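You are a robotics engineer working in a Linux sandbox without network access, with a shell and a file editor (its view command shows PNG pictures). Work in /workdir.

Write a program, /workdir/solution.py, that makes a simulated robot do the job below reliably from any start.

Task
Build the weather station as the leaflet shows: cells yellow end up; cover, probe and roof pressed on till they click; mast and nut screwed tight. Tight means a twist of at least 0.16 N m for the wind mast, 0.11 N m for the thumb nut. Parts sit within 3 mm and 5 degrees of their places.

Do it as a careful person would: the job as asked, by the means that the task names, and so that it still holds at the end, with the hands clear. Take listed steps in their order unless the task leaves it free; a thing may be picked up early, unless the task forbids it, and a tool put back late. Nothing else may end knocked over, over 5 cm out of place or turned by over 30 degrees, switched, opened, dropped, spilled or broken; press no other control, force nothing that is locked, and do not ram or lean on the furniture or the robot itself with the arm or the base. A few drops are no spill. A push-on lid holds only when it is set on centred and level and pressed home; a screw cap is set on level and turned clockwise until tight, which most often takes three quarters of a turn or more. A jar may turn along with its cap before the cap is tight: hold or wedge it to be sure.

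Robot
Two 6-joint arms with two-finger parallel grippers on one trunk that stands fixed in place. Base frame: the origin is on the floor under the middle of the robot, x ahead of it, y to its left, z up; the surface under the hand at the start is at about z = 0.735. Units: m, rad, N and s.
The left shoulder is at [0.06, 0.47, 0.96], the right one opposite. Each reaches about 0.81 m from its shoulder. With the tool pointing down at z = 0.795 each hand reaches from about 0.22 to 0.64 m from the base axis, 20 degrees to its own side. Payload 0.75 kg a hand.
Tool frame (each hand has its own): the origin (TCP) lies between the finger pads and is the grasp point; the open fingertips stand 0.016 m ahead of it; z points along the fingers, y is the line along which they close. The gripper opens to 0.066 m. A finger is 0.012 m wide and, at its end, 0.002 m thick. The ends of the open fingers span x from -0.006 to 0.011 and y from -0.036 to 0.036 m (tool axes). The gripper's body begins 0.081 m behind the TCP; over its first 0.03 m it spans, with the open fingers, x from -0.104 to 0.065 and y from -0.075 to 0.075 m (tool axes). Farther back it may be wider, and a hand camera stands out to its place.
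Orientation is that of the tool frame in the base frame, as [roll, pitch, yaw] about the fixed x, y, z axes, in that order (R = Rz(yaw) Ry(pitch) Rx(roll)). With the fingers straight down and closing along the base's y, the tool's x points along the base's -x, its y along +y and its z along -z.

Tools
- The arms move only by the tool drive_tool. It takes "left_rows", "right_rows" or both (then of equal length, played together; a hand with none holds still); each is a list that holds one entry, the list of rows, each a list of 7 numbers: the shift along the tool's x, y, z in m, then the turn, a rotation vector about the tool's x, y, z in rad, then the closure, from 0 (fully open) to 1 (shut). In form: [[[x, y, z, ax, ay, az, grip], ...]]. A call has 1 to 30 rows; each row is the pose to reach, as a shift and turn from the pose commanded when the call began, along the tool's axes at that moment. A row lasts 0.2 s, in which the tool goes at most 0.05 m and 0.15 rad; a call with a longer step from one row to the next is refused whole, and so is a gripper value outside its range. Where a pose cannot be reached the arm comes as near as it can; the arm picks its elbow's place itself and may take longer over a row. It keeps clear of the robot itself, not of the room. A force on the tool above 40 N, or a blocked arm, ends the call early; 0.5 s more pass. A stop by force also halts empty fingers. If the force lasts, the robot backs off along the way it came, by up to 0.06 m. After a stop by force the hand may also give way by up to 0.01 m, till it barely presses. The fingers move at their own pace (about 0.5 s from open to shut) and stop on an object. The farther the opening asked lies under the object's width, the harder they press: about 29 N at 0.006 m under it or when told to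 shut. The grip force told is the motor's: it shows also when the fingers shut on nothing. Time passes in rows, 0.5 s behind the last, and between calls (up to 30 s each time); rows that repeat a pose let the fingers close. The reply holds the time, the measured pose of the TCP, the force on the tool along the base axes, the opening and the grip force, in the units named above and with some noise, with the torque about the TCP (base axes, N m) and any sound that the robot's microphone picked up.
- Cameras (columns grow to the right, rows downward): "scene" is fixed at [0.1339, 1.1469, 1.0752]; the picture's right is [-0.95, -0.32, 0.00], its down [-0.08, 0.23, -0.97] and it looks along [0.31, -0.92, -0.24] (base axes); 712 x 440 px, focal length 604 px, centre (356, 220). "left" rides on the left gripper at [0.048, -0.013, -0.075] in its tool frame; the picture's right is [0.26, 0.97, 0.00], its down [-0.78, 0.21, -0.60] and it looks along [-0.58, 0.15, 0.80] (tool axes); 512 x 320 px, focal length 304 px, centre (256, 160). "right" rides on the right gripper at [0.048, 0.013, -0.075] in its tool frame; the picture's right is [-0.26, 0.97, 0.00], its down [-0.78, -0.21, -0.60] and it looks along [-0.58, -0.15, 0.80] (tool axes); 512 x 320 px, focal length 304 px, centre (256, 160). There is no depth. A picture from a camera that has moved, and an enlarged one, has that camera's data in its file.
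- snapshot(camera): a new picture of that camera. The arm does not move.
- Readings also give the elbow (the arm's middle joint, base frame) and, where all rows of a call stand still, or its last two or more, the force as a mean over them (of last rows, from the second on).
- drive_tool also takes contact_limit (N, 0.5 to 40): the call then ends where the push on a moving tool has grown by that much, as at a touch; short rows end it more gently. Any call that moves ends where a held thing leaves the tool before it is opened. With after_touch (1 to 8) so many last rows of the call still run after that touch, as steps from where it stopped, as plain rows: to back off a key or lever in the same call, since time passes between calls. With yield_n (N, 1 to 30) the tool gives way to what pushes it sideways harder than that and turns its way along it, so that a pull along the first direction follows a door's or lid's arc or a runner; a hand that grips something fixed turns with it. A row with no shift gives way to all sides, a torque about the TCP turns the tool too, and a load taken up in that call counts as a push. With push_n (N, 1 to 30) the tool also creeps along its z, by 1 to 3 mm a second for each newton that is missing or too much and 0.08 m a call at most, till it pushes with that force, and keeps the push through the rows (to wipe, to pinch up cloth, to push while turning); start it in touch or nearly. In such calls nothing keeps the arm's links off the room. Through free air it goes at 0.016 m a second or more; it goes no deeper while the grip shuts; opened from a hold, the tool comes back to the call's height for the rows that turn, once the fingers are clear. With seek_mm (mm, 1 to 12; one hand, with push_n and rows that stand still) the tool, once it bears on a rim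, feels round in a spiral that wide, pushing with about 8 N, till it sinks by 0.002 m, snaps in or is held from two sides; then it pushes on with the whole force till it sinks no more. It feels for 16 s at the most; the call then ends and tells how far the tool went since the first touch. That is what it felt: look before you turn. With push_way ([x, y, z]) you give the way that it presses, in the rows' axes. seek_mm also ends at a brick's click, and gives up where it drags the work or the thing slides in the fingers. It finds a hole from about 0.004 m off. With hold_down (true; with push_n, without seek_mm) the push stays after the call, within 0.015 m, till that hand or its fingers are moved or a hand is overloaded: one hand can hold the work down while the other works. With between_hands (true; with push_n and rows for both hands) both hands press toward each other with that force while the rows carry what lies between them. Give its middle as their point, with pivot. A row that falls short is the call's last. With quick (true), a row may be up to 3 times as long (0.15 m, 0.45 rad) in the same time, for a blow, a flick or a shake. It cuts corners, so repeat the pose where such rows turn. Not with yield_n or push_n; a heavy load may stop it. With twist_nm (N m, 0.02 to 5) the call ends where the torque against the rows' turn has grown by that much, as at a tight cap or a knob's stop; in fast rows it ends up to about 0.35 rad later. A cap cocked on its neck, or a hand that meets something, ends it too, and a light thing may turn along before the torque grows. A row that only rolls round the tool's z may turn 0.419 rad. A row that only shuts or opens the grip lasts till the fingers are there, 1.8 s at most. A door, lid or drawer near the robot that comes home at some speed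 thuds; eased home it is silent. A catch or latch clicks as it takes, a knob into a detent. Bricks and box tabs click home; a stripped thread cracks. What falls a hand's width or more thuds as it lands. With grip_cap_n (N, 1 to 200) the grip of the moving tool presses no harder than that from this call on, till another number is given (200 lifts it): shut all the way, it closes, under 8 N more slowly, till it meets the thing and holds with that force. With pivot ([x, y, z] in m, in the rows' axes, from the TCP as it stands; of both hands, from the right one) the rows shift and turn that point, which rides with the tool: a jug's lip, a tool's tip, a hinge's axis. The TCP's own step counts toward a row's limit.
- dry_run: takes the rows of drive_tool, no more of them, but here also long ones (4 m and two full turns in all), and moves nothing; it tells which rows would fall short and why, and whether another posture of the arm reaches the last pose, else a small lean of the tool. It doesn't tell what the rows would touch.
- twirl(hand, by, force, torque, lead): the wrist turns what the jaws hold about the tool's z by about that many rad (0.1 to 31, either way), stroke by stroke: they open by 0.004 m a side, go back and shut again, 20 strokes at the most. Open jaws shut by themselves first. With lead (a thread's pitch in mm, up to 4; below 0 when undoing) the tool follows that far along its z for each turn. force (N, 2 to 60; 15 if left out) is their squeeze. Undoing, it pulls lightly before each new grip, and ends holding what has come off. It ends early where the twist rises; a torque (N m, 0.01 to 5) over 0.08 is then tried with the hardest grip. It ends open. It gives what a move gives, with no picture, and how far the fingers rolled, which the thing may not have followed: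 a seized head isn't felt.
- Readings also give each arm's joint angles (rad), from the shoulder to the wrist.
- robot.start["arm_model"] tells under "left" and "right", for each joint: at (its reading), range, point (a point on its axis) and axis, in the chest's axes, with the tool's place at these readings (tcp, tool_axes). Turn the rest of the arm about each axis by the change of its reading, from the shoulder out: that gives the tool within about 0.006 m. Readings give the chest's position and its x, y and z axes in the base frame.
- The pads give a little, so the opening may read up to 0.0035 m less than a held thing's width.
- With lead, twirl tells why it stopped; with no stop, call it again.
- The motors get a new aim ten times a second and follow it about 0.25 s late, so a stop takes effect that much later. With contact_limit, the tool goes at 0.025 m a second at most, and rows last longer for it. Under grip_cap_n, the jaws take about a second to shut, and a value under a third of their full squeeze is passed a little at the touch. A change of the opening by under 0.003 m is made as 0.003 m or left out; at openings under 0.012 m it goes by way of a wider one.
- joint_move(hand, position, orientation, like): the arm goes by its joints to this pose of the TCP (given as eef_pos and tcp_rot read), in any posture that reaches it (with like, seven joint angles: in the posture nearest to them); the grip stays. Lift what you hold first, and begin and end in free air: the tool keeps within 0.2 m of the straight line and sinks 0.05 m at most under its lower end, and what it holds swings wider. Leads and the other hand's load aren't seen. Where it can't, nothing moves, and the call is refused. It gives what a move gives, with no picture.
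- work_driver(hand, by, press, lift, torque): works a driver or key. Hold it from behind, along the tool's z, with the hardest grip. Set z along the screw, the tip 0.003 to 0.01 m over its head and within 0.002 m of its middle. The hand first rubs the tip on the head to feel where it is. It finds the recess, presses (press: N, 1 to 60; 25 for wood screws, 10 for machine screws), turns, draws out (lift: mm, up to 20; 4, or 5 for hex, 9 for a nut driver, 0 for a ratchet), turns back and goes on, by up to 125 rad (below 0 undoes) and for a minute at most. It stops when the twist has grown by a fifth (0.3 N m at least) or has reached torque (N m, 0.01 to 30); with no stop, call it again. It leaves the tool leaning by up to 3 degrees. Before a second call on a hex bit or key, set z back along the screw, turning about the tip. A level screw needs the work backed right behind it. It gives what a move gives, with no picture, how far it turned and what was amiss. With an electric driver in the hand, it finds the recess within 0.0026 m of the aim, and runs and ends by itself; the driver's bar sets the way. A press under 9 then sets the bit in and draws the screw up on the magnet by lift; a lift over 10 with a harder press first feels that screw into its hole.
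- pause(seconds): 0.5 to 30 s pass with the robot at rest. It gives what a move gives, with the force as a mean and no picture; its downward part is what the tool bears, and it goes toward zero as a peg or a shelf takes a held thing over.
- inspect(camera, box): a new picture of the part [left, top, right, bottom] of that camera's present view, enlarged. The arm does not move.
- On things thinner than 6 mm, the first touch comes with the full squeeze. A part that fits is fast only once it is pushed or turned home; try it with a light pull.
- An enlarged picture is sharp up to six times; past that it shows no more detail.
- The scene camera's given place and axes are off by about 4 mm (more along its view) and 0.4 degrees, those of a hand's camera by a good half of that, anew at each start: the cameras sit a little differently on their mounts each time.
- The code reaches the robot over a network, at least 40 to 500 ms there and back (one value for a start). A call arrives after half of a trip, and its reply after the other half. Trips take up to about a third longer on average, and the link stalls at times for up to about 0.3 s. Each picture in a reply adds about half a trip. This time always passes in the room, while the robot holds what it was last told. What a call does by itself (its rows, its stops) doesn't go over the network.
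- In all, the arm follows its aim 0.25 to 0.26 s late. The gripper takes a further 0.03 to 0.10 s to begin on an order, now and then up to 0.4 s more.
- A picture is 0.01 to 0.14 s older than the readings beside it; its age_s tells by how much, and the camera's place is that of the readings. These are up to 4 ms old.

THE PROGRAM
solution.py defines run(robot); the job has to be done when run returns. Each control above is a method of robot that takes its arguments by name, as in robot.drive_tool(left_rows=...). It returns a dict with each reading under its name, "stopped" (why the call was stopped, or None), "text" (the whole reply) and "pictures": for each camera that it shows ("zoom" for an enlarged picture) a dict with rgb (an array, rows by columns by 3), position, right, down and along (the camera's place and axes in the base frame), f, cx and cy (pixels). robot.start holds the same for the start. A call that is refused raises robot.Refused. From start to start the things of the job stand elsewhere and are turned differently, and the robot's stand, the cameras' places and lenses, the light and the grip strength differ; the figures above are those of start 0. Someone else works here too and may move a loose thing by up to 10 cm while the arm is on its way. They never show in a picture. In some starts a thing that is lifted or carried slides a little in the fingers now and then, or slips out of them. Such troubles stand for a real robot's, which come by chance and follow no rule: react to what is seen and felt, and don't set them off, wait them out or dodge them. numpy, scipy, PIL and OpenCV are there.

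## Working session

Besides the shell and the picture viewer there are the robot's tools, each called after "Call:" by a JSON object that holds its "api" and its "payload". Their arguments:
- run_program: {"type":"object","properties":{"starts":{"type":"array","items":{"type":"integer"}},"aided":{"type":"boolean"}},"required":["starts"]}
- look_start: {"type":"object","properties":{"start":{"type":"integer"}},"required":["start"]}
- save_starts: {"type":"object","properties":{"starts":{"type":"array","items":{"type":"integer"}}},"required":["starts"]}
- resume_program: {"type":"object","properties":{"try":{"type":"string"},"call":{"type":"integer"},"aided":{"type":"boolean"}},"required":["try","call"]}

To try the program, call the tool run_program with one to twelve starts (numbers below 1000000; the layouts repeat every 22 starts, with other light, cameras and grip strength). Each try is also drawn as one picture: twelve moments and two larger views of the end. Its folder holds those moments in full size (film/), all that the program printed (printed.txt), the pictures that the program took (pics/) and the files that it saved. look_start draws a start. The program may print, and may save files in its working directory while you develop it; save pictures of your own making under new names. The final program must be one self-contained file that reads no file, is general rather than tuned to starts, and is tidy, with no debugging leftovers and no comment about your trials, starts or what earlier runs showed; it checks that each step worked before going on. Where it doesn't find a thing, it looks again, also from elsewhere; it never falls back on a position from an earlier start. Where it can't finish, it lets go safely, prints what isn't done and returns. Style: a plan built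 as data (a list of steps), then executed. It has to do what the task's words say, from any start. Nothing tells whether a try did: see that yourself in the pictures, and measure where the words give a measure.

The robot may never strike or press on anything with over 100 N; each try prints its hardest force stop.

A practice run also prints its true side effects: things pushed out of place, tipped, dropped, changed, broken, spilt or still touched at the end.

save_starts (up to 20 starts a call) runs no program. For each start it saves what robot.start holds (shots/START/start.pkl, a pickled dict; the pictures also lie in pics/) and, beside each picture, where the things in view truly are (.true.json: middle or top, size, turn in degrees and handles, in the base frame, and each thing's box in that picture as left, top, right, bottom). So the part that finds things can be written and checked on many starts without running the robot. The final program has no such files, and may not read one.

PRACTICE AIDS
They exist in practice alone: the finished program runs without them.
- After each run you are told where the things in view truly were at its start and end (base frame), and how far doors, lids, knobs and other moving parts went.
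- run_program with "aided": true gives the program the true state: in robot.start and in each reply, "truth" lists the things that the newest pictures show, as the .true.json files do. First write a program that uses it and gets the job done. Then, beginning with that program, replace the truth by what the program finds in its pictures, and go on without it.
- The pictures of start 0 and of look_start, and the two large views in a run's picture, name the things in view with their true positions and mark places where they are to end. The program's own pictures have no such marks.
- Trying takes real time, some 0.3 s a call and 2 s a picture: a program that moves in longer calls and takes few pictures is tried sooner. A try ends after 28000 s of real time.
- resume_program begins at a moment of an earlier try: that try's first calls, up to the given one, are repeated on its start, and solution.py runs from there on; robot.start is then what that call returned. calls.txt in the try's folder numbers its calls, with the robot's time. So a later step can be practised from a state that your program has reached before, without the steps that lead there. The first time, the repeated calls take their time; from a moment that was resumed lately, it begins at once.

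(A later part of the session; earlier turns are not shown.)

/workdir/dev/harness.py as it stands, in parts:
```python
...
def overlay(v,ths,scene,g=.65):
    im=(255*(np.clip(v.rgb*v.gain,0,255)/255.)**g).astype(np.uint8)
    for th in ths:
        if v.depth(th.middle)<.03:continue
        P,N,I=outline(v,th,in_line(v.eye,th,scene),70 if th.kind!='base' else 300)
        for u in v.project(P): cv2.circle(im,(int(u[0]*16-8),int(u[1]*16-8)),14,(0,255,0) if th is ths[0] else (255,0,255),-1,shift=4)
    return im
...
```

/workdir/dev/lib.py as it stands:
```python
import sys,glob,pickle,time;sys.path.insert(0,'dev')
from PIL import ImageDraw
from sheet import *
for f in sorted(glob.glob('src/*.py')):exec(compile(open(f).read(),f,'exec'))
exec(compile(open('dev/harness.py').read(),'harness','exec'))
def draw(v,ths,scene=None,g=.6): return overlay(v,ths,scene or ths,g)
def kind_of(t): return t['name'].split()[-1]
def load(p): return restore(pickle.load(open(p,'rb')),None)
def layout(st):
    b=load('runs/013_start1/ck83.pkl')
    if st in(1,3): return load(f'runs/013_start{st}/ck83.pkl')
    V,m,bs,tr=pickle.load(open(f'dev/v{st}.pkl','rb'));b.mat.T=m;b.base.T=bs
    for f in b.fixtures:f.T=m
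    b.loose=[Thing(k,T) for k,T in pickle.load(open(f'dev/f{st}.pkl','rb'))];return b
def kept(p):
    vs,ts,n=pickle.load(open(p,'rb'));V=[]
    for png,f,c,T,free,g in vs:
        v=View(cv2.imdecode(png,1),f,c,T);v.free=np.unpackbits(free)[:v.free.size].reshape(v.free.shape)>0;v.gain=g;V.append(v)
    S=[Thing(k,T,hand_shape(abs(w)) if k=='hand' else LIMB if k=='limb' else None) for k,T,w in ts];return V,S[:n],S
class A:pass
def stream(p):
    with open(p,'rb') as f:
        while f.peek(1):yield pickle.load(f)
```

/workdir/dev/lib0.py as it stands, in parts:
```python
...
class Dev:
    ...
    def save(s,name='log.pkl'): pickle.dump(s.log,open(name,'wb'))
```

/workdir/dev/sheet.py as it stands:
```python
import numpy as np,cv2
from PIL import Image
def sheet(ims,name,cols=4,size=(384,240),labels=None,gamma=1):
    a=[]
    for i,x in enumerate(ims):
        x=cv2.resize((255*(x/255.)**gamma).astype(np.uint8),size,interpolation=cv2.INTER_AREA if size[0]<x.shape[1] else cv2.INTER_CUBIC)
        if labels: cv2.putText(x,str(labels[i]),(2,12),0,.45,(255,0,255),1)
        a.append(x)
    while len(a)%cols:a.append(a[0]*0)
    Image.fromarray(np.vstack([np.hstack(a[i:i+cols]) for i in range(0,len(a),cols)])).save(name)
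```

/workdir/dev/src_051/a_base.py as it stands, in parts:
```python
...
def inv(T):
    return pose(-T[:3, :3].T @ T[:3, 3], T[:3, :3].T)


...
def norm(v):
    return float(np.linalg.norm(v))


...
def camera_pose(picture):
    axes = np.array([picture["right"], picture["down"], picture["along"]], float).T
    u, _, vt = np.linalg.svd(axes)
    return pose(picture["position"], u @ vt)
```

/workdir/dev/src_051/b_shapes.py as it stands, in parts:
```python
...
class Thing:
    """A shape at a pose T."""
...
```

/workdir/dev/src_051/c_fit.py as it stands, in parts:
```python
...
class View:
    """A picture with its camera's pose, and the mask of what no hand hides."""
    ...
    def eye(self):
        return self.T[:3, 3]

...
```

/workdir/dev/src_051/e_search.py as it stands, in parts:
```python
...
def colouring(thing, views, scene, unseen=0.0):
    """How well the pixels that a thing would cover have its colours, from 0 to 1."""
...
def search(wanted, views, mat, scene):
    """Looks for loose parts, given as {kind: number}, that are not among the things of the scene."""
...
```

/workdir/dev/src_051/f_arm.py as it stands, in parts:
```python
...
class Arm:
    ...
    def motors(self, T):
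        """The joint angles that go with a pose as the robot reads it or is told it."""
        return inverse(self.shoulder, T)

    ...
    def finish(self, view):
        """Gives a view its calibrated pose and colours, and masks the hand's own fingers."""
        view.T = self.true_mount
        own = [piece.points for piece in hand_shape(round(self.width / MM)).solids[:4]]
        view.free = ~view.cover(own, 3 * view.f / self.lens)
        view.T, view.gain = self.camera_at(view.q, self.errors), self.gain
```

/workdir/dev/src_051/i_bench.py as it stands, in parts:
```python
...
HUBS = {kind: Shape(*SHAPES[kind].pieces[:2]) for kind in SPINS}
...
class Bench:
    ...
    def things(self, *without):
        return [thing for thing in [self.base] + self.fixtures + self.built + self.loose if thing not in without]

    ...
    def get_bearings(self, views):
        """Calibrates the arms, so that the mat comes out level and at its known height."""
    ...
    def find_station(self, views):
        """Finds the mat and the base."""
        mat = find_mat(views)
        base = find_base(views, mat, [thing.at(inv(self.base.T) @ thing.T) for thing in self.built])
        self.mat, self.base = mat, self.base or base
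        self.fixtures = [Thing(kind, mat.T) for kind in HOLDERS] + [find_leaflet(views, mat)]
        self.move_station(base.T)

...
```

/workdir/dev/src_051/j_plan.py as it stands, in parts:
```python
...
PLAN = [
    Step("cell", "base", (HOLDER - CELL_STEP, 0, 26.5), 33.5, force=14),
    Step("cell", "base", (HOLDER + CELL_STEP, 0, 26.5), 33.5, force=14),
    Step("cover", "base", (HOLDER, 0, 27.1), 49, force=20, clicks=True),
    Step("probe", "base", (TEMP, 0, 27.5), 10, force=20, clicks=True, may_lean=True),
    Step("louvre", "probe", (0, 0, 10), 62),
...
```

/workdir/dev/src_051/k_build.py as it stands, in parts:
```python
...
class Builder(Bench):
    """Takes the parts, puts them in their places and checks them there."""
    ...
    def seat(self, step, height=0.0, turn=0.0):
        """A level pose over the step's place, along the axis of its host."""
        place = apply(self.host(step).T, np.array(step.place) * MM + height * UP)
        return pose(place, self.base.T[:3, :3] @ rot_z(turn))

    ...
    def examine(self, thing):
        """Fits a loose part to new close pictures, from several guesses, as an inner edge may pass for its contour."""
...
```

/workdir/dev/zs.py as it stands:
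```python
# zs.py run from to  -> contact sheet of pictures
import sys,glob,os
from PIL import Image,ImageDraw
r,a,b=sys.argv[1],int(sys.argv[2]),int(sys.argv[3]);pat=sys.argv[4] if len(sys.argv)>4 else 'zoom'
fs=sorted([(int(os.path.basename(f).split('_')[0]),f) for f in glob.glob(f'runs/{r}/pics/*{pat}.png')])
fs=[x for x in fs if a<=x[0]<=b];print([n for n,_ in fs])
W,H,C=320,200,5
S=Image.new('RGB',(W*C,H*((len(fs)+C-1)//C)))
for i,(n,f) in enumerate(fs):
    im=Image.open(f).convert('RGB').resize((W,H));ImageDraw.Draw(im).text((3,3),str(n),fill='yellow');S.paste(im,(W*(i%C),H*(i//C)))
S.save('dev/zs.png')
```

View /workdir/dev/zs.png

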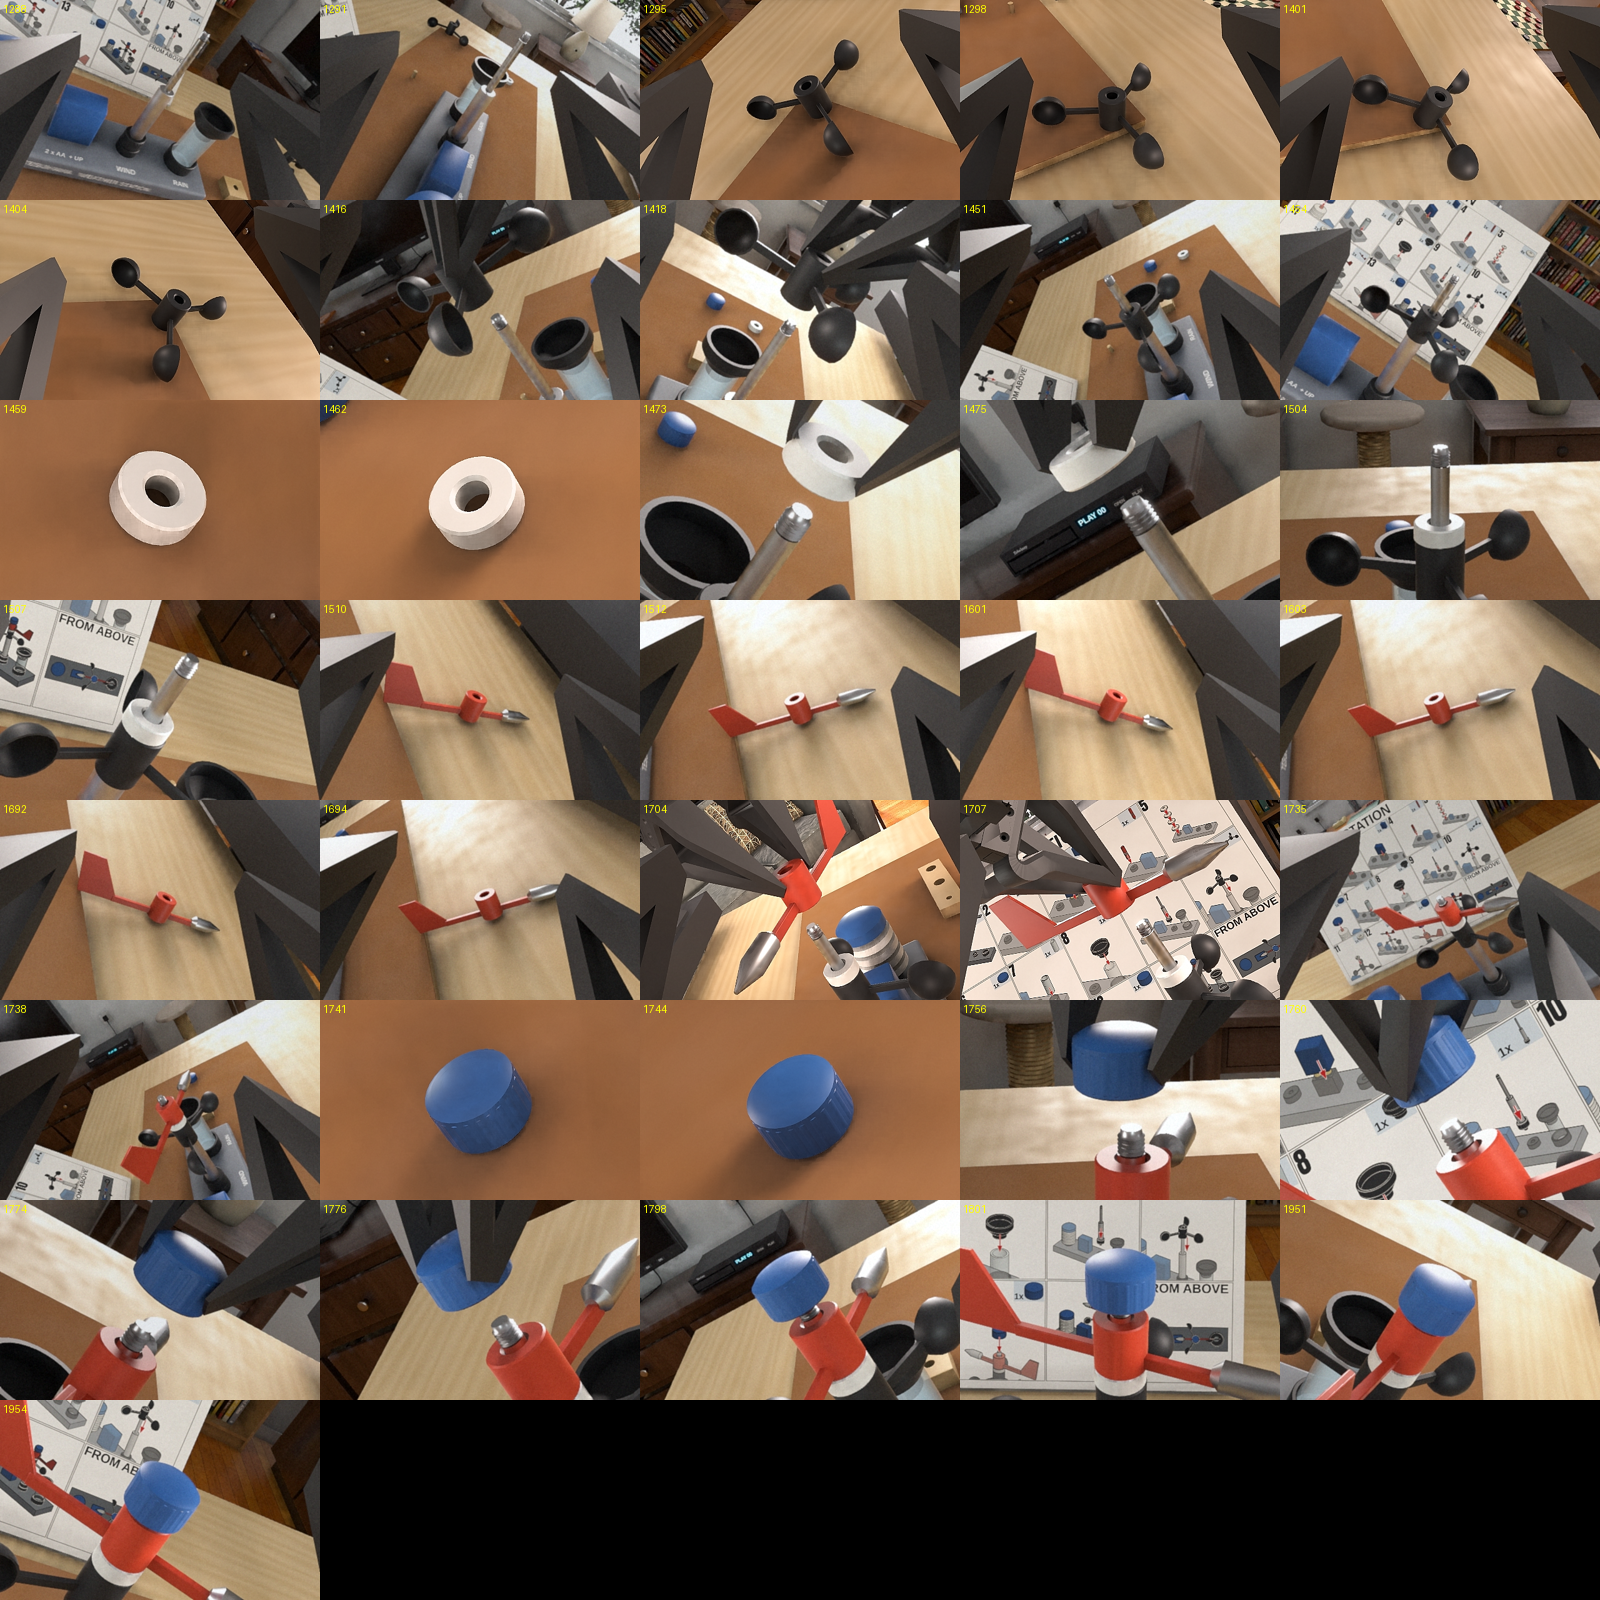

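View /workdir/dev/zs2.png

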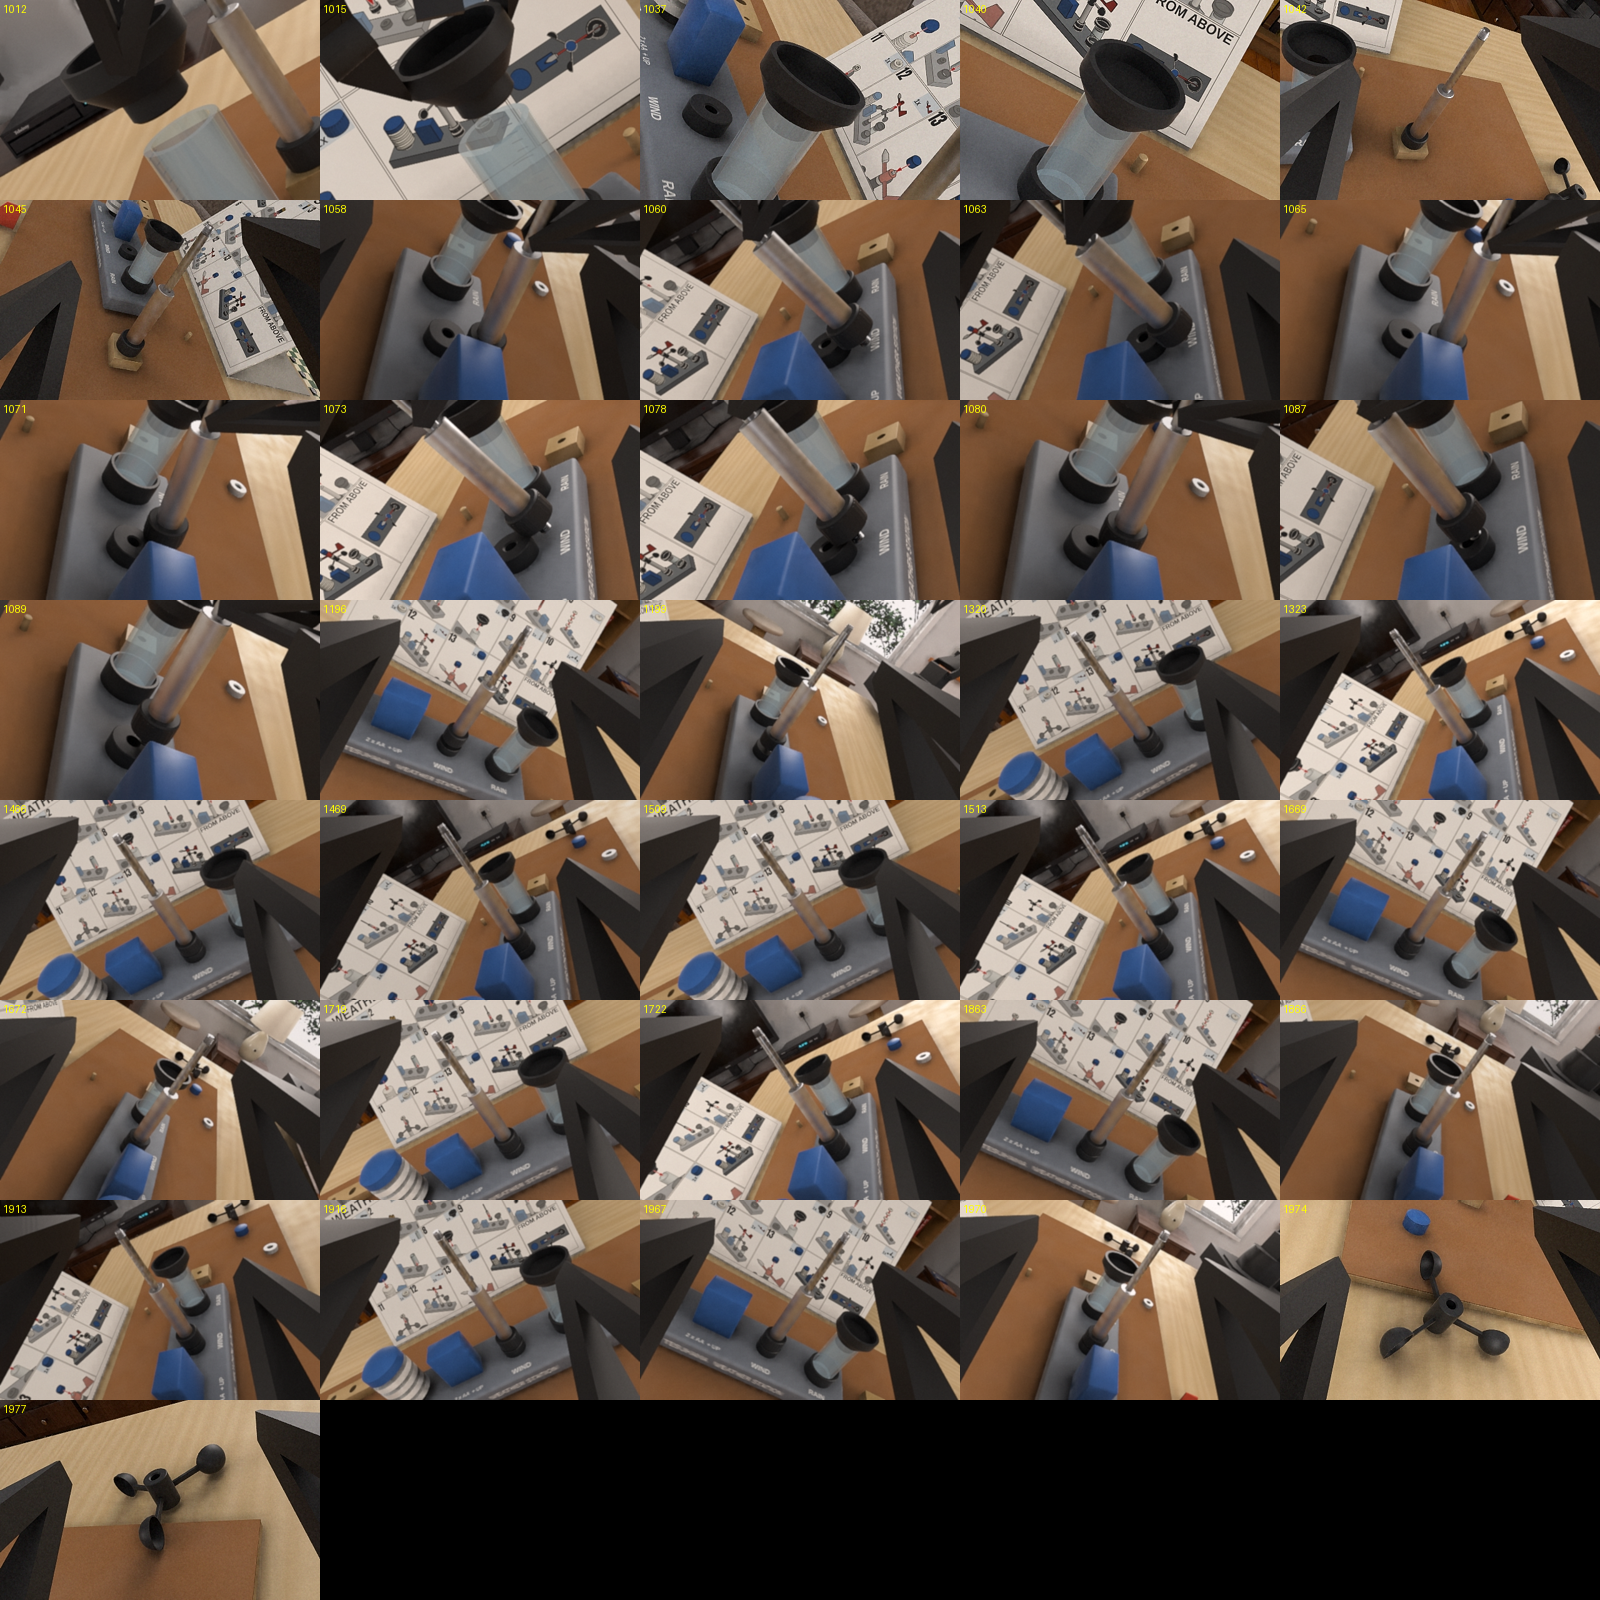

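```bash
cd /workdir && cat > dev/e63.py <<'E'
import glob,re,numpy as np
rows=[]
for f in sorted(glob.glob('runs/04[4-9]*/log.txt')):
    cur=None;P=[]
    for l in open(f):
        m=re.match(r'wind (mast collar|mast|nut) (\w+) ([\d.]+) ([-\d.]+) ([-\d.]+)',l)
        if m: cur=[m[1],m[2],float(m[3]),float(m[4])-float(m[5]),[]];P.append(cur)
        m=re.search(r'STROKE \d+ (FIRM)? ?a=(-?\d+) (-?[\d.]+)',l)
        if m: cur[4].append(float(m[3]))
    C=[p for p in P if p[0]=='mast collar']
    if C and C[-1][4]:
        M=[p for p in P if p[0]=='mast'];N=[p for p in P if p[0]=='nut']
        rows.append((np.median(sum([p[4] for p in C],[])[-6:]),f[5:-8],len(C),C[0][1:4],len(sum([p[4] for p in C],[])),M[0][4][-3:],N and N[-1][4][-3:]))
rows.sort()
for r in rows[:12]+rows[-3:]:print(*r)
print(len(rows),np.percentile([r[0] for r in rows],[0,5,25,50,75,100]),np.bincount([r[2] for r in rows]),np.bincount([r[4] for r in rows]))
E
python3 dev/e63.py; python3 dev/zs.py 053_start162 1324 1466 right; python3 - <<'E'
from PIL import Image
print(Image.open('/workdir/dev/zs.png').size)
E
```

```text
0.14 049_start112 1 ['left', 66.0, 27.0] 6 [0.09, 0.2, 0.18] [0.36, 0.38, 0.35]
0.15 044_start78 1 ['left', 61.0, 18.0] 4 [0.06, 0.17, 0.16] [0.03, 0.22, 0.25]
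0.175 048_start118 1 ['left', 57.0, 15.0] 10 [0.13, 0.1, 0.08] [0.38, 0.37, 0.36]
0.185 044_start69 1 ['left', 66.0, 21.0] 19 [0.01, 0.22, 0.13] [0.0, 0.3, 0.3]
0.185 048_start93 1 ['right', 66.0, 27.0] 9 [0.07, 0.01, 0.07] [0.22, 0.21, 0.22]
0.185 049_start20 1 ['right', 66.0, 27.0] 10 [0.17, 0.13, 0.14] [0.33, 0.31, 0.24]
0.185 049_start21 4 ['right', 66.0, 27.0] 70 [0.04, 0.18, 0.12] [0.27, 0.27, 0.33]
0.195 045_start0 1 ['left', 51.0, 36.0] 10 [0.04, 0.2, 0.19] []
0.195 046_start74 1 ['left', 61.0, 18.0] 28 [0.1, 0.12, 0.09] [-0.03, 0.36, 0.35]
0.2 044_start66 1 ['left', 66.0, 27.0] 10 [0.06, 0.19, 0.23] [0.07, 0.44, 0.41]
0.2 044_start75 1 ['left', 61.0, 24.0] 3 [-0.02, 0.2, 0.32] [0.02, 0.36, 0.38]
0.215 046_start76 2 ['left', 61.0, 18.0] 33 [0.05, 0.17, 0.18] [0.05, 0.41, 0.32]
0.45499999999999996 045_start75 1 ['left', 51.0, 45.0] 2 [0.12, 0.1, 0.12] [0.01, 0.38, 0.4]
0.46499999999999997 047_start91 1 ['left', 57.0, 18.0] 4 [0.3, 0.25, 0.2] [0.2, 0.28, 0.27]
0.48 047_start103 1 ['left', 66.0, 9.0] 8 [0.25, 0.23, 0.16] [0.16, 0.47, 0.44]
61 [0.14  0.185 0.25  0.31  0.365 0.48 ] [ 0 59  1  0  1] [ 0  0 10 17 16  4  1  0  4  1  4  0  0  0  0  0  0  0  0  1  0  0  0  0
  0  0  0  0  1  0  0  0  0  1  0  0  0  0  0  0  0  0  0  0  0  0  0  0
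  0  0  0  0  0  0  0  0  0  0  0  0  0  0  0  0  0  0  0  0  0  0  1]
[1328, 1334, 1337, 1340, 1343, 1348, 1353, 1358, 1363, 1368, 1373, 1378, 1383, 1388, 1393, 1398, 1403, 1408, 1413, 1418, 1423, 1428, 1433, 1439, 1444, 1449, 1454]
(1600, 1200)
```

```bash
cd /workdir && for r in 049_start21 046_start76 046_start74; do echo == $r; awk '/#### step 11/,/#### step 12/' runs/$r/log.txt | grep -E "^wind|STROKE|idle|check mast|track" | awk '/wind mast collar/{p=1} p' | sed -E 's/ +/ /g; s/ at \[.*//; s/slips.*//' | head -$([ $r = 049_start21 ] && echo 75 || echo 22); done
```

```text
== 049_start21
wind mast collar right 66.00 12.00 -15.00 [-0. 0. 0.]
 idle [ 5. -1.6 2.5] 0.30 [-1. 1.4 -1. ]
 idle [ 1.4 -0.4 1.5] 0.35 [-0.6 0.3 -0.7]
 idle [ 0.6 0.4 -0.3] 0.34 [0.2 0.1 0.1]
 STROKE 1 a=-27 0.15 miss [ 0. -1.3 1.3] end [ 1. -0.7 -0.4] 26.40
 STROKE 2 a=-27 0.08 miss [ 0.9 1.2 -0.4] end [ 2.8 -0.8 -0.5] 26.40
 STROKE 3 a=-26 0.11 miss [ 0.7 0.3 -0.6] end [ 1.5 -0.3 -0.3] 26.40
 STROKE 4 a=-27 0.18 miss [-0.3 0.2 1. ] end [ 1.9 -0.7 -0.5] 26.40
 STROKE 5 a=-27 0.15 miss [-1.4 -0.7 0.9] end [ 1.6 -0.7 -0.3] 26.40
 STROKE 6 a=-27 0.14 miss [ 1.5 0.4 -0.5] end [ 2. -0.5 -0.5] 26.40
 STROKE 7 FIRM a=-27 0.19 miss [-2.6 0.7 -0.3] end [ 1.8 -0.7 0. ] 26.40
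 STROKE 8 a=-27 0.16 miss [ 1.2 -0.8 0.1] end [ 1. -0.5 -0.3] 26.40
 STROKE 9 a=-27 0.17 miss [ 0.8 0.1 -0.1] end [ 1.8 -0.4 -0.5] 26.40
 STROKE 10 a=-27 0.13 miss [0.1 0.9 0. ] end [ 2. -0.5 -0.6] 26.40
 STROKE 11 a=-27 0.17 miss [-0.7 -0.8 -0.3] end [ 2. -0.7 -0.3] 26.40
 STROKE 12 a=-27 0.11 miss [-0. 1. -0.4] end [ 2.8 -0.7 -0.5] 26.40
 STROKE 13 a=-27 0.09 miss [ 0.9 -0.6 0.6] end [ 1.9 -0.6 -0.3] 26.40
 STROKE 14 a=-27 0.12 miss [-0.3 0.2 0.9] end [ 1.2 -0.5 -0.1] 26.40
 STROKE 15 a=-27 0.10 miss [-0.3 -0.5 -0.4] end [ 1.7 -0.5 -0.1] 26.40
 STROKE 16 a=-27 0.11 miss [ 0.1 0.4 -0.6] end [ 1.9 -0.7 -0.4] 26.40
 STROKE 17 a=-27 0.15 miss [-0.1 0.8 0.1] end [ 2.2 -0.7 -0.4] 26.40
 STROKE 18 FIRM a=-27 0.19 miss [-1.8 0.4 -0.2] end [ 2.2 -0.8 -0.4] 26.40
 STROKE 19 a=-27 0.14 miss [ 1.8 -0.6 0. ] end [ 2.4 -0.9 -0.5] 26.40
 STROKE 20 a=-27 0.15 miss [ 0.7 -0.1 0.1] end [ 1.2 -0. -0.4] 26.40
 track 0.74 base [-1.5 -1.4 -0. ]mm [-0. -0. -0.1]deg 
check mast 0.78 [ 0.4 -0.7 0.5] 0.20
wind mast right 40.00 57.00 -57.00 [0. 0. 0.]
 idle [ 0.7 0. -2.2] 0.09 [-0.3 1.5 -1.8]
 idle [ 1.3 -0.2 -1.1] 0.23 [-0.6 1.1 -0.5]
 idle [ 0. -0.8 -1.5] 0.23 [-0.3 -0.2 0.1]
 STROKE 1 FIRM a=-113 0.14 miss [ 0.5 -0. -1.2] end [ 1.7 1.3 -0.3] 16.50
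 idle [ 0.9 -3.7 3.1] 0.18 [-0.1 0.4 -0.8]
 STROKE 2 FIRM a=-49 0.23 miss [0.4 0.5 0.9] end [ 3.3 -2.5 0. ] 16.50
 STROKE 3 FIRM a=-49 0.23 miss [-0.7 -1. 0.2] end [ 4.2 -3.2 -0.2] 16.50
 track 0.69 base [ 1.6 -0.6 -0. ]mm [-0. -0. -0.1]deg 
check mast 0.75 [ 0.1 -0.9 0.6] 0.23
wind mast collar right 66.00 12.00 -15.00 [0. 0. 0.]
 idle [ 4.8 -1.1 2.5] 0.35 [-1.5 1.5 -1.4]
 idle [ 2.1 -0.9 0.7] 0.29 [-0.5 0.4 0.1]
 idle [1.3 0.2 1.2] 0.33 [0.6 0.2 0.3]
 STROKE 1 a=-27 0.11 miss [-0.5 1.7 0.3] end [ 3. -0.6 -0.3] 26.40
 STROKE 2 a=-27 0.17 miss [ 0.8 -0.8 1.1] end [ 2.7 -1. -0.5] 26.40
 STROKE 3 FIRM a=-27 0.21 miss [ 0.4 0.3 -0.5] end [ 3.1 -1. -0.5] 26.40
 STROKE 4 a=-27 0.10 miss [-0.9 0.6 0.4] end [ 3.2 -1.1 -0.4] 26.40
 STROKE 5 a=-27 0.09 miss [-0.1 -0.1 -0.2] end [ 3.1 -0.9 -0.3] 26.40
 STROKE 6 a=-27 0.15 miss [0.8 0.2 0.5] end [ 3.3 -1. -0.6] 26.40
 STROKE 7 a=-27 0.13 miss [ 0.1 -0.6 0.1] end [ 2.2 -0.3 -0.4] 26.40
 STROKE 8 a=-27 0.17 miss [-0.1 -0.6 -0.5] end [ 3. -0.7 -0.3] 26.40
 STROKE 9 a=-27 0.13 miss [-0.4 0.6 0.2] end [ 3.1 -0.7 -0.5] 26.40
 STROKE 10 a=-27 0.15 miss [0.7 0.1 0.2] end [ 2.6 -0.4 -0.6] 26.40
 STROKE 11 a=-27 0.16 miss [-0.1 -0.7 -0.1] end [ 3.2 -1.1 -0.6] 26.40
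 STROKE 12 a=-27 0.14 miss [ 0.1 0.8 -0.1] end [ 2.7 -0.6 -0.6] 26.40
 STROKE 13 a=-27 0.13 miss [ 0.3 -1.3 1.2] end [ 3. -1.2 -0.3] 26.40
 STROKE 14 a=-27 0.08 miss [-1.6 2. -0.6] end [ 3.2 -0.9 -0.6] 26.40
 STROKE 15 a=-27 0.14 miss [ 0.9 -0.2 0.4] end [ 3.4 -0.9 -0.5] 26.40
 STROKE 16 a=-27 0.14 miss [-0.3 0.6 -0.8] end [ 3.2 -0.4 -0.5] 26.40
 STROKE 17 a=-27 -0.01 miss [-1.4 -0.3 0.1] end [ 3.2 -0.9 -0.6] 26.40
 STROKE 18 a=-27 0.18 miss [ 0.7 -0.2 0.2] end [ 3.5 -1.1 -0.1] 26.40
 STROKE 19 FIRM a=-27 0.25 miss [ 1.3 0.7 -0.8] end [ 3.8 -1.6 0.2] 26.10
 STROKE 20 FIRM a=-27 0.25 miss [1. 0.6 0.2] end [ 4.7 -1.7 -0.4] 25.70
 track 0.67 base [-1.2 -1.4 -0. ]mm [-0. -0. -0.3]deg 
check mast 0.74 [ 0.4 -0.6 0.2] 0.28
wind mast right 40.00 57.00 -57.00 [0. 0. 0.]
 idle [ 1.9 -3.5 -1.1] 0.23 [-0.6 1.7 -2.6]
 idle [ 0.9 1.3 -1.9] 0.23 [-0.9 1.1 -1.1]
 idle [ 0.3 1.4 -0.4] 0.20 [-0.5 1.3 -0.2]
 STROKE 1 a=-113 0.08 miss [-0.1 -0. 0.1] end [1.3 0.3 0.5] 16.50
 STROKE 2 FIRM a=-113 0.14 miss [-0.3 1.1 -0.5] end [ 0.3 0.6 -0.2] 16.50
 STROKE 3 FIRM a=-50 0.17 miss [ 0.6 -1.8 2.6] end [ 2.4 -2.5 -0.2] 16.50
 STROKE 4 FIRM a=-50 0.18 miss [1.2 0.4 0.8] end [ 2.7 -2.2 -0.1] 16.50
 track 0.68 base [ 0.1 -0.2 -0. ]mm [-0. 0. 0.1]deg 
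check mast 0.76 [ 0.1 -1.2 0.8] 0.20
wind mast collar right 66.00 12.00 -15.00 [0. 0. 0.]
 idle [ 4.2 -0.3 3.6] 0.34 [-1. 1.6 -0.7]
 idle [ 1.8 -0.3 1.6] 0.35 [-0.9 0.7 0.4]
== 046_start76
wind mast collar left 61.00 9.00 -9.00 [0. 0. 0.]
 idle [ 1.1 -1.8 0.4] 0.31 [2.1 0.2 1.3]
 idle [ 0.8 -1. -0.4] 0.31 [ 0.3 -1.4 -0.6]
 idle [-0.1 -1.5 0.8] 0.34 [1.2 1.4 1. ]
 STROKE 1 a=-18 0.19 miss [ 0.7 -0.6 -1.3] end [ 0.1 -0.1 -0.4] 26.40
 STROKE 2 a=-18 0.17 miss [-1. -0.2 1.1] end [-0.1 -0.2 -0.1] 26.40
 STROKE 3 FIRM a=-18 0.25 miss [-0.6 0.7 -0.6] end [ 1.1 -0.4 0.1] 26.40
 STROKE 4 a=-18 0.18 miss [ 0.9 -0.7 -1.1] end [-0.2 0.1 0.1] 26.40
 STROKE 5 a=-18 0.03 miss [-0.1 -0.2 -0.4] end [ 0.8 -0.1 -0.1] 26.40
 STROKE 6 a=-18 0.14 miss [ 0.5 -1.1 0.2] end [ 0.2 -0.2 -0.2] 26.40
 STROKE 7 a=-18 0.14 miss [-0. 1.8 1.5] end [ 0.2 -0.2 0.3] 26.40
 STROKE 8 a=-18 0.07 miss [ 0.6 -2.2 -1.2] end [ 1. -0.2 -0.1] 26.40
 STROKE 9 a=-18 0.02 miss [0.4 0.2 1. ] end [ 1.2 -0.4 -0.4] 26.40
 STROKE 10 a=-18 0.05 miss [1.5 0. 1.6] end [ 0.8 -0.2 -0.5] 26.40
 STROKE 11 a=-18 0.13 miss [ 0.5 -0. 0.8] end [ 0.5 -0.2 0. ] 26.40
 STROKE 12 a=-18 0.12 miss [ 0.3 0.3 -0.9] end [ 1.2 -0. -0.4] 26.40
 STROKE 13 a=-18 0.14 miss [ 0.4 0.2 -0.4] end [-0. -0.3 0.1] 26.40
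 STROKE 14 a=-18 0.14 miss [ 0. -0.8 0.2] end [ 0.4 -0.2 -0.2] 26.60
 STROKE 15 a=-18 0.16 miss [-0.3 -0.2 -0.7] end [ 0.9 0.1 -0.2] 26.40
 STROKE 16 a=-18 0.00 miss [ 0.9 -1.1 -0.3] end [ 0.7 -0.3 -0. ] 26.40
 STROKE 17 a=-18 0.19 miss [0.1 0.2 0.9] end [ 0. -0.1 -0.5] 26.60
 STROKE 18 a=-18 0.15 miss [ 1.7 -0.7 -0.5] end [ 2.1 -0.2 -0.4] 26.40
== 046_start74
wind mast collar left 61.00 9.00 -9.00 [-0. 0. 0.]
 idle [-0.6 -4.9 -0.6] 0.32 [ 1.7 -0. 0.1]
 idle [-0. -1.3 -1. ] 0.26 [ 0. -0.2 1.4]
 idle [ 0.7 -0. 0.9] 0.29 [ 1. 0.7 -0.5]
 STROKE 1 FIRM a=-18 0.23 miss [ 0.1 0.6 -0.2] end [ 0.8 0. -0.4] 26.70
 STROKE 2 a=-18 -0.04 miss [ 0.8 -0.2 0.8] end [ 1.4 -0.1 -0.5] 26.50
 STROKE 3 a=-18 0.11 miss [ 0.6 -0.6 -1.2] end [ 1.3 0.1 -0.6] 26.50
 STROKE 4 a=-18 0.05 miss [0.8 0.4 1.5] end [ 0.6 -0.1 -0.4] 26.70
 STROKE 5 a=-18 0.11 miss [ 0. -0.7 -0.7] end [ 1.5 -0. -0.2] 26.50
 STROKE 6 a=-18 0.19 miss [-0.6 -0.8 -0.4] end [ 0.8 -0.2 0.1] 26.70
 STROKE 7 a=-18 0.07 miss [ 0.2 -0.2 -0.5] end [ 1.4 -0.3 -0.4] 26.70
 STROKE 8 a=-18 0.10 miss [ 1.5 0.2 -0.4] end [ 1.8 -0.2 -0.5] 26.50
 STROKE 9 a=-18 0.10 miss [-0.5 -1.5 0.2] end [ 1.6 -0.2 -0.3] 26.70
 STROKE 10 a=-18 -0.01 miss [ 0.3 1.1 -0.7] end [1.8 0.2 0. ] 26.70
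 STROKE 11 a=-18 0.03 miss [-0.1 -1. 1.4] end [ 2.4 0.1 -0.4] 26.70
 STROKE 12 a=-18 0.06 miss [ 1.3 -0.4 -0.9] end [ 2.2 0.1 -0.4] 26.70
 STROKE 13 a=-18 0.07 miss [-0.2 0.5 0.7] end [ 2.2 -0.2 -0.3] 26.70
 STROKE 14 FIRM a=-18 0.22 miss [-0.4 -0.5 1.1] end [ 1.8 -0.3 -0.5] 26.70
 STROKE 15 a=-18 0.03 miss [ 0.8 -0.7 -0.3] end [ 2. 0.3 -0.2] 26.70
 STROKE 16 a=-18 0.06 miss [0.8 1.7 0.4] end [ 1. -0.1 -0.3] 26.50
 STROKE 17 FIRM a=-18 0.26 miss [ 1.4 -0.6 -0.3] end [ 2. 0.3 -0.2] 26.70
 STROKE 18 a=-18 0.16 miss [-1.3 -1. -0.7] end [ 2.1 -0.1 -0.1] 26.70
```

```bash
cd /workdir && for f in runs/04[4-9]*/log.txt; do awk '/#### step 11/,/#### step 12/' $f | grep -m1 "^measure" | sed -E "s/.*in hand//" | tr -d '\n'; echo " ${f:5:12}"; done | python3 -c "
import sys,re
R=[]
for l in sys.stdin:
    n=re.findall(r'-?\d+\.\d*',l)
    if len(n)>=6: R.append((sum(float(x)**2 for x in n[:3])**.5,l.strip()))
R.sort(reverse=True);print(len(R));[print(r[1]) for r in R[:8]];print(R[len(R)//2])"; python3 dev/zs.py 053_start162 1046 1095 right
```

```text
55
[11.   4.3  1.1]mm [-1.6  6.4  1.9]deg 044_start68/
[-1.2  2.9 -1.9]mm [-0.2 -0.5 -0.5]deg 048_start92/
[-2.  -1.9 -1.7]mm [-0.4 -0.1  0.6]deg 048_start128
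[-0.  -2.5 -1.9]mm [0.8 0.5 0.6]deg 048_start93/
[-2.2 -1.9 -0.6]mm [ 0.3 -0.3  0.1]deg 044_start72/
[-1.3  1.5 -1.9]mm [-0.  -0.3  0.1]deg 047_start88/
[ 1.3 -0.5 -2.1]mm [-0.1  0.7  0.2]deg 044_start69/
[-0.7 -2.2 -0.7]mm [-0.   0.4  0.1]deg 044_start78/
(1.4730919862656235, '[-1.   0.9  0.6]mm [-0.1 -0.1 -0.2]deg 048_start99/')
[1048, 1061, 1066, 1074, 1081, 1090]
```

View /workdir/dev/zs.png

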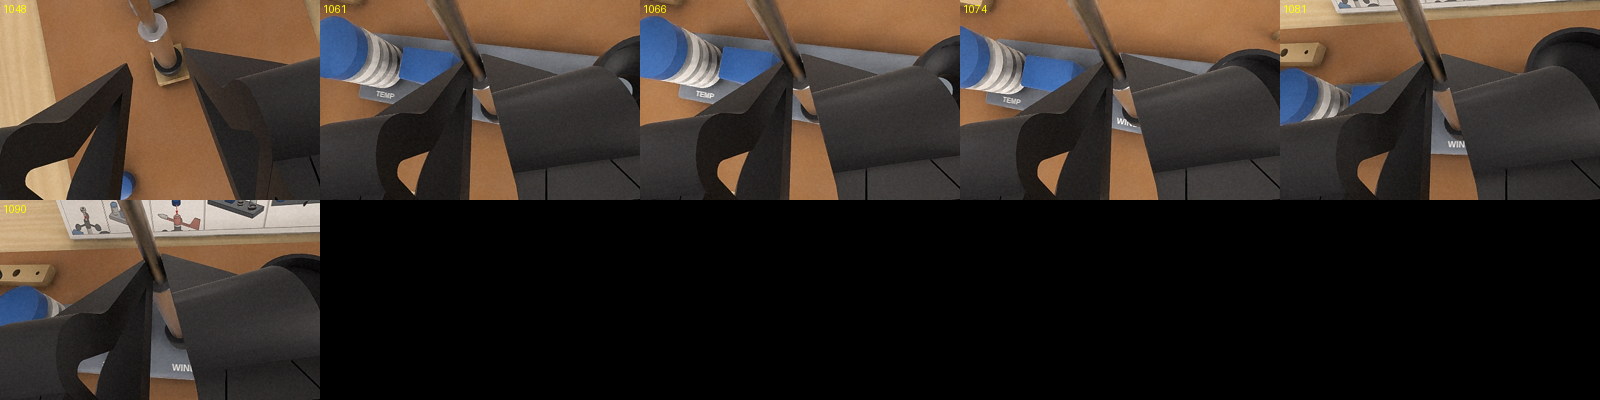

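Call:
{"api": "save_starts", "payload": {"starts": [136,162]}}

```text
shots/136: start.pkl, pics/000_scene.true.json, pics/000_right.true.json, pics/000_left.true.json
shots/162: start.pkl, pics/000_scene.true.json, pics/000_right.true.json, pics/000_left.true.json
```

```bash
cd /workdir && export OMP_NUM_THREADS=1 OPENBLAS_NUM_THREADS=1 && cat > dev/e64.py <<'E'
exec(open('dev/lib.py').read())
import json,os
R='/workdir/runs/053_start136'
class Rb:
    start=pickle.load(open('shots/136/start.pkl','rb'));Refused=KeyError
b=Builder(Rb)
def view(n,arm):
    f=glob.glob(f'{R}/pics/{n:03d}_*.json')[0];p=json.load(open(f));p['rgb']=np.array(Image.open(f[:-4]+'png').convert('RGB'))
    q=arm.motors(camera_pose(p)@inv(arm.given_mount));v=View(p['rgb'],p['f'],(p['cx'],p['cy']),np.eye(4),arm,q);arm.finish(v);return v
ALL=sorted((int(os.path.basename(f).split('_')[0]),f) for f in glob.glob(R+'/pics/*_*.json') if '/000_' not in f and 'zoom' not in f)
def views(a,c): return [view(n,b.arms['right' in f]) for n,f in ALL if a<n<c]
b.get_bearings(views(0,200)[:40])
b.base=Thing('base',np.eye(4))
for s in PLAN[:14]: b.built.append(Thing(s.part,b.seat(s),HUBS.get(s.part)))
ims=[]
def keep(tag,views,ths,scene): ims.append(np.hstack([overlay(v,ths,scene) for v in views]))
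for (a,c),pairs in [((1512,1601),[(1510,1512),(1601,1603)]),((1603,1692),[(1692,1694)])]:
    V=views(a,c);b.find_station(V);b.loose=[];b.loose=search({'vane':1,'nut':1},V,b.mat,b.things())
    t=[t for t in b.loose if t.kind=='vane'][0];T=t.T;print(T.round(3))
    arm=min(b.arms,key=lambda a:norm(t.middle-a.shoulder))
    for pair in pairs:
        W=[view(n,arm) for n in pair];b.close_views=lambda *a:(W,b.things());t.T=T
        try:b.examine(t)
        except Trouble as e:print(e)
        print('colouring',colouring(t,W,b.things()))
Image.fromarray(np.vstack(ims)).save('/workdir/dev/zs.png')
E
python3 dev/e64.py; grep -h "^examine vane" runs/04[4-9]*/log.txt | sed -E 's/.*vane \[([^]]*)\].*/\1/' | python3 -c "
import sys
print(sorted(max(map(float,l.split())) for l in sys.stdin)[:15])"; grep -h -A3 "^examine vane" runs/04[4-9]*/log.txt | grep -c "^pre"
```

```text
base [0.13, 0.79]
[[ 0.96  0.25 -0.14  0.32]
 [-0.28  0.93 -0.25  0.15]
 [ 0.07  0.28  0.96  0.74]
 [ 0.    0.    0.    1.  ]]
examine vane [0.21 0.21 0.21 0.21 0.21 0.21] [-0.5  0.3 -0.2]mm [-0.3  1.1 -0.3]deg [307.6 147.2 757.1] 15.83
the vane is not where it was
colouring 0.4355543255805969
examine vane [0.18 0.18 0.18 0.17 0.18 0.18] [-0.8  0.1 -0.2]mm [-0.4  1.5 -0.7]deg [307.4 147.1 757.1] 15.53
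the vane is not where it was
colouring 0.38430508971214294
base [0.14, 0.79]
[[-0.95 -0.27 -0.14  0.32]
 [ 0.3  -0.93 -0.22  0.15]
 [-0.07 -0.25  0.97  0.74]
 [ 0.    0.    0.    1.  ]]
examine vane [0.62 0.63 0.5  0.62 0.62 0.61] [-1.5 -1.2 -0.3]mm [-1.   1.3  0.8]deg [317.3 144.1 757.2] 13.56
colouring 0.7865025401115417
74Traceback (most recent call last):
  File "<string>", line 3, in <module>
    print(sorted(max(map(float,l.split())) for l in sys.stdin)[:15])
          ~~~~~~^^^^^^^^^^^^^^^^^^^^^^^^^^^^^^^^^^^^^^^^^^^^^^
  File "<string>", line 3, in <genexpr>
    print(sorted(max(map(float,l.split())) for l in sys.stdin)[:15])
                 ~~~^^^^^^^^^^^^^^^^^^^^^^
ValueError: could not convert string to float: 'examine'
```

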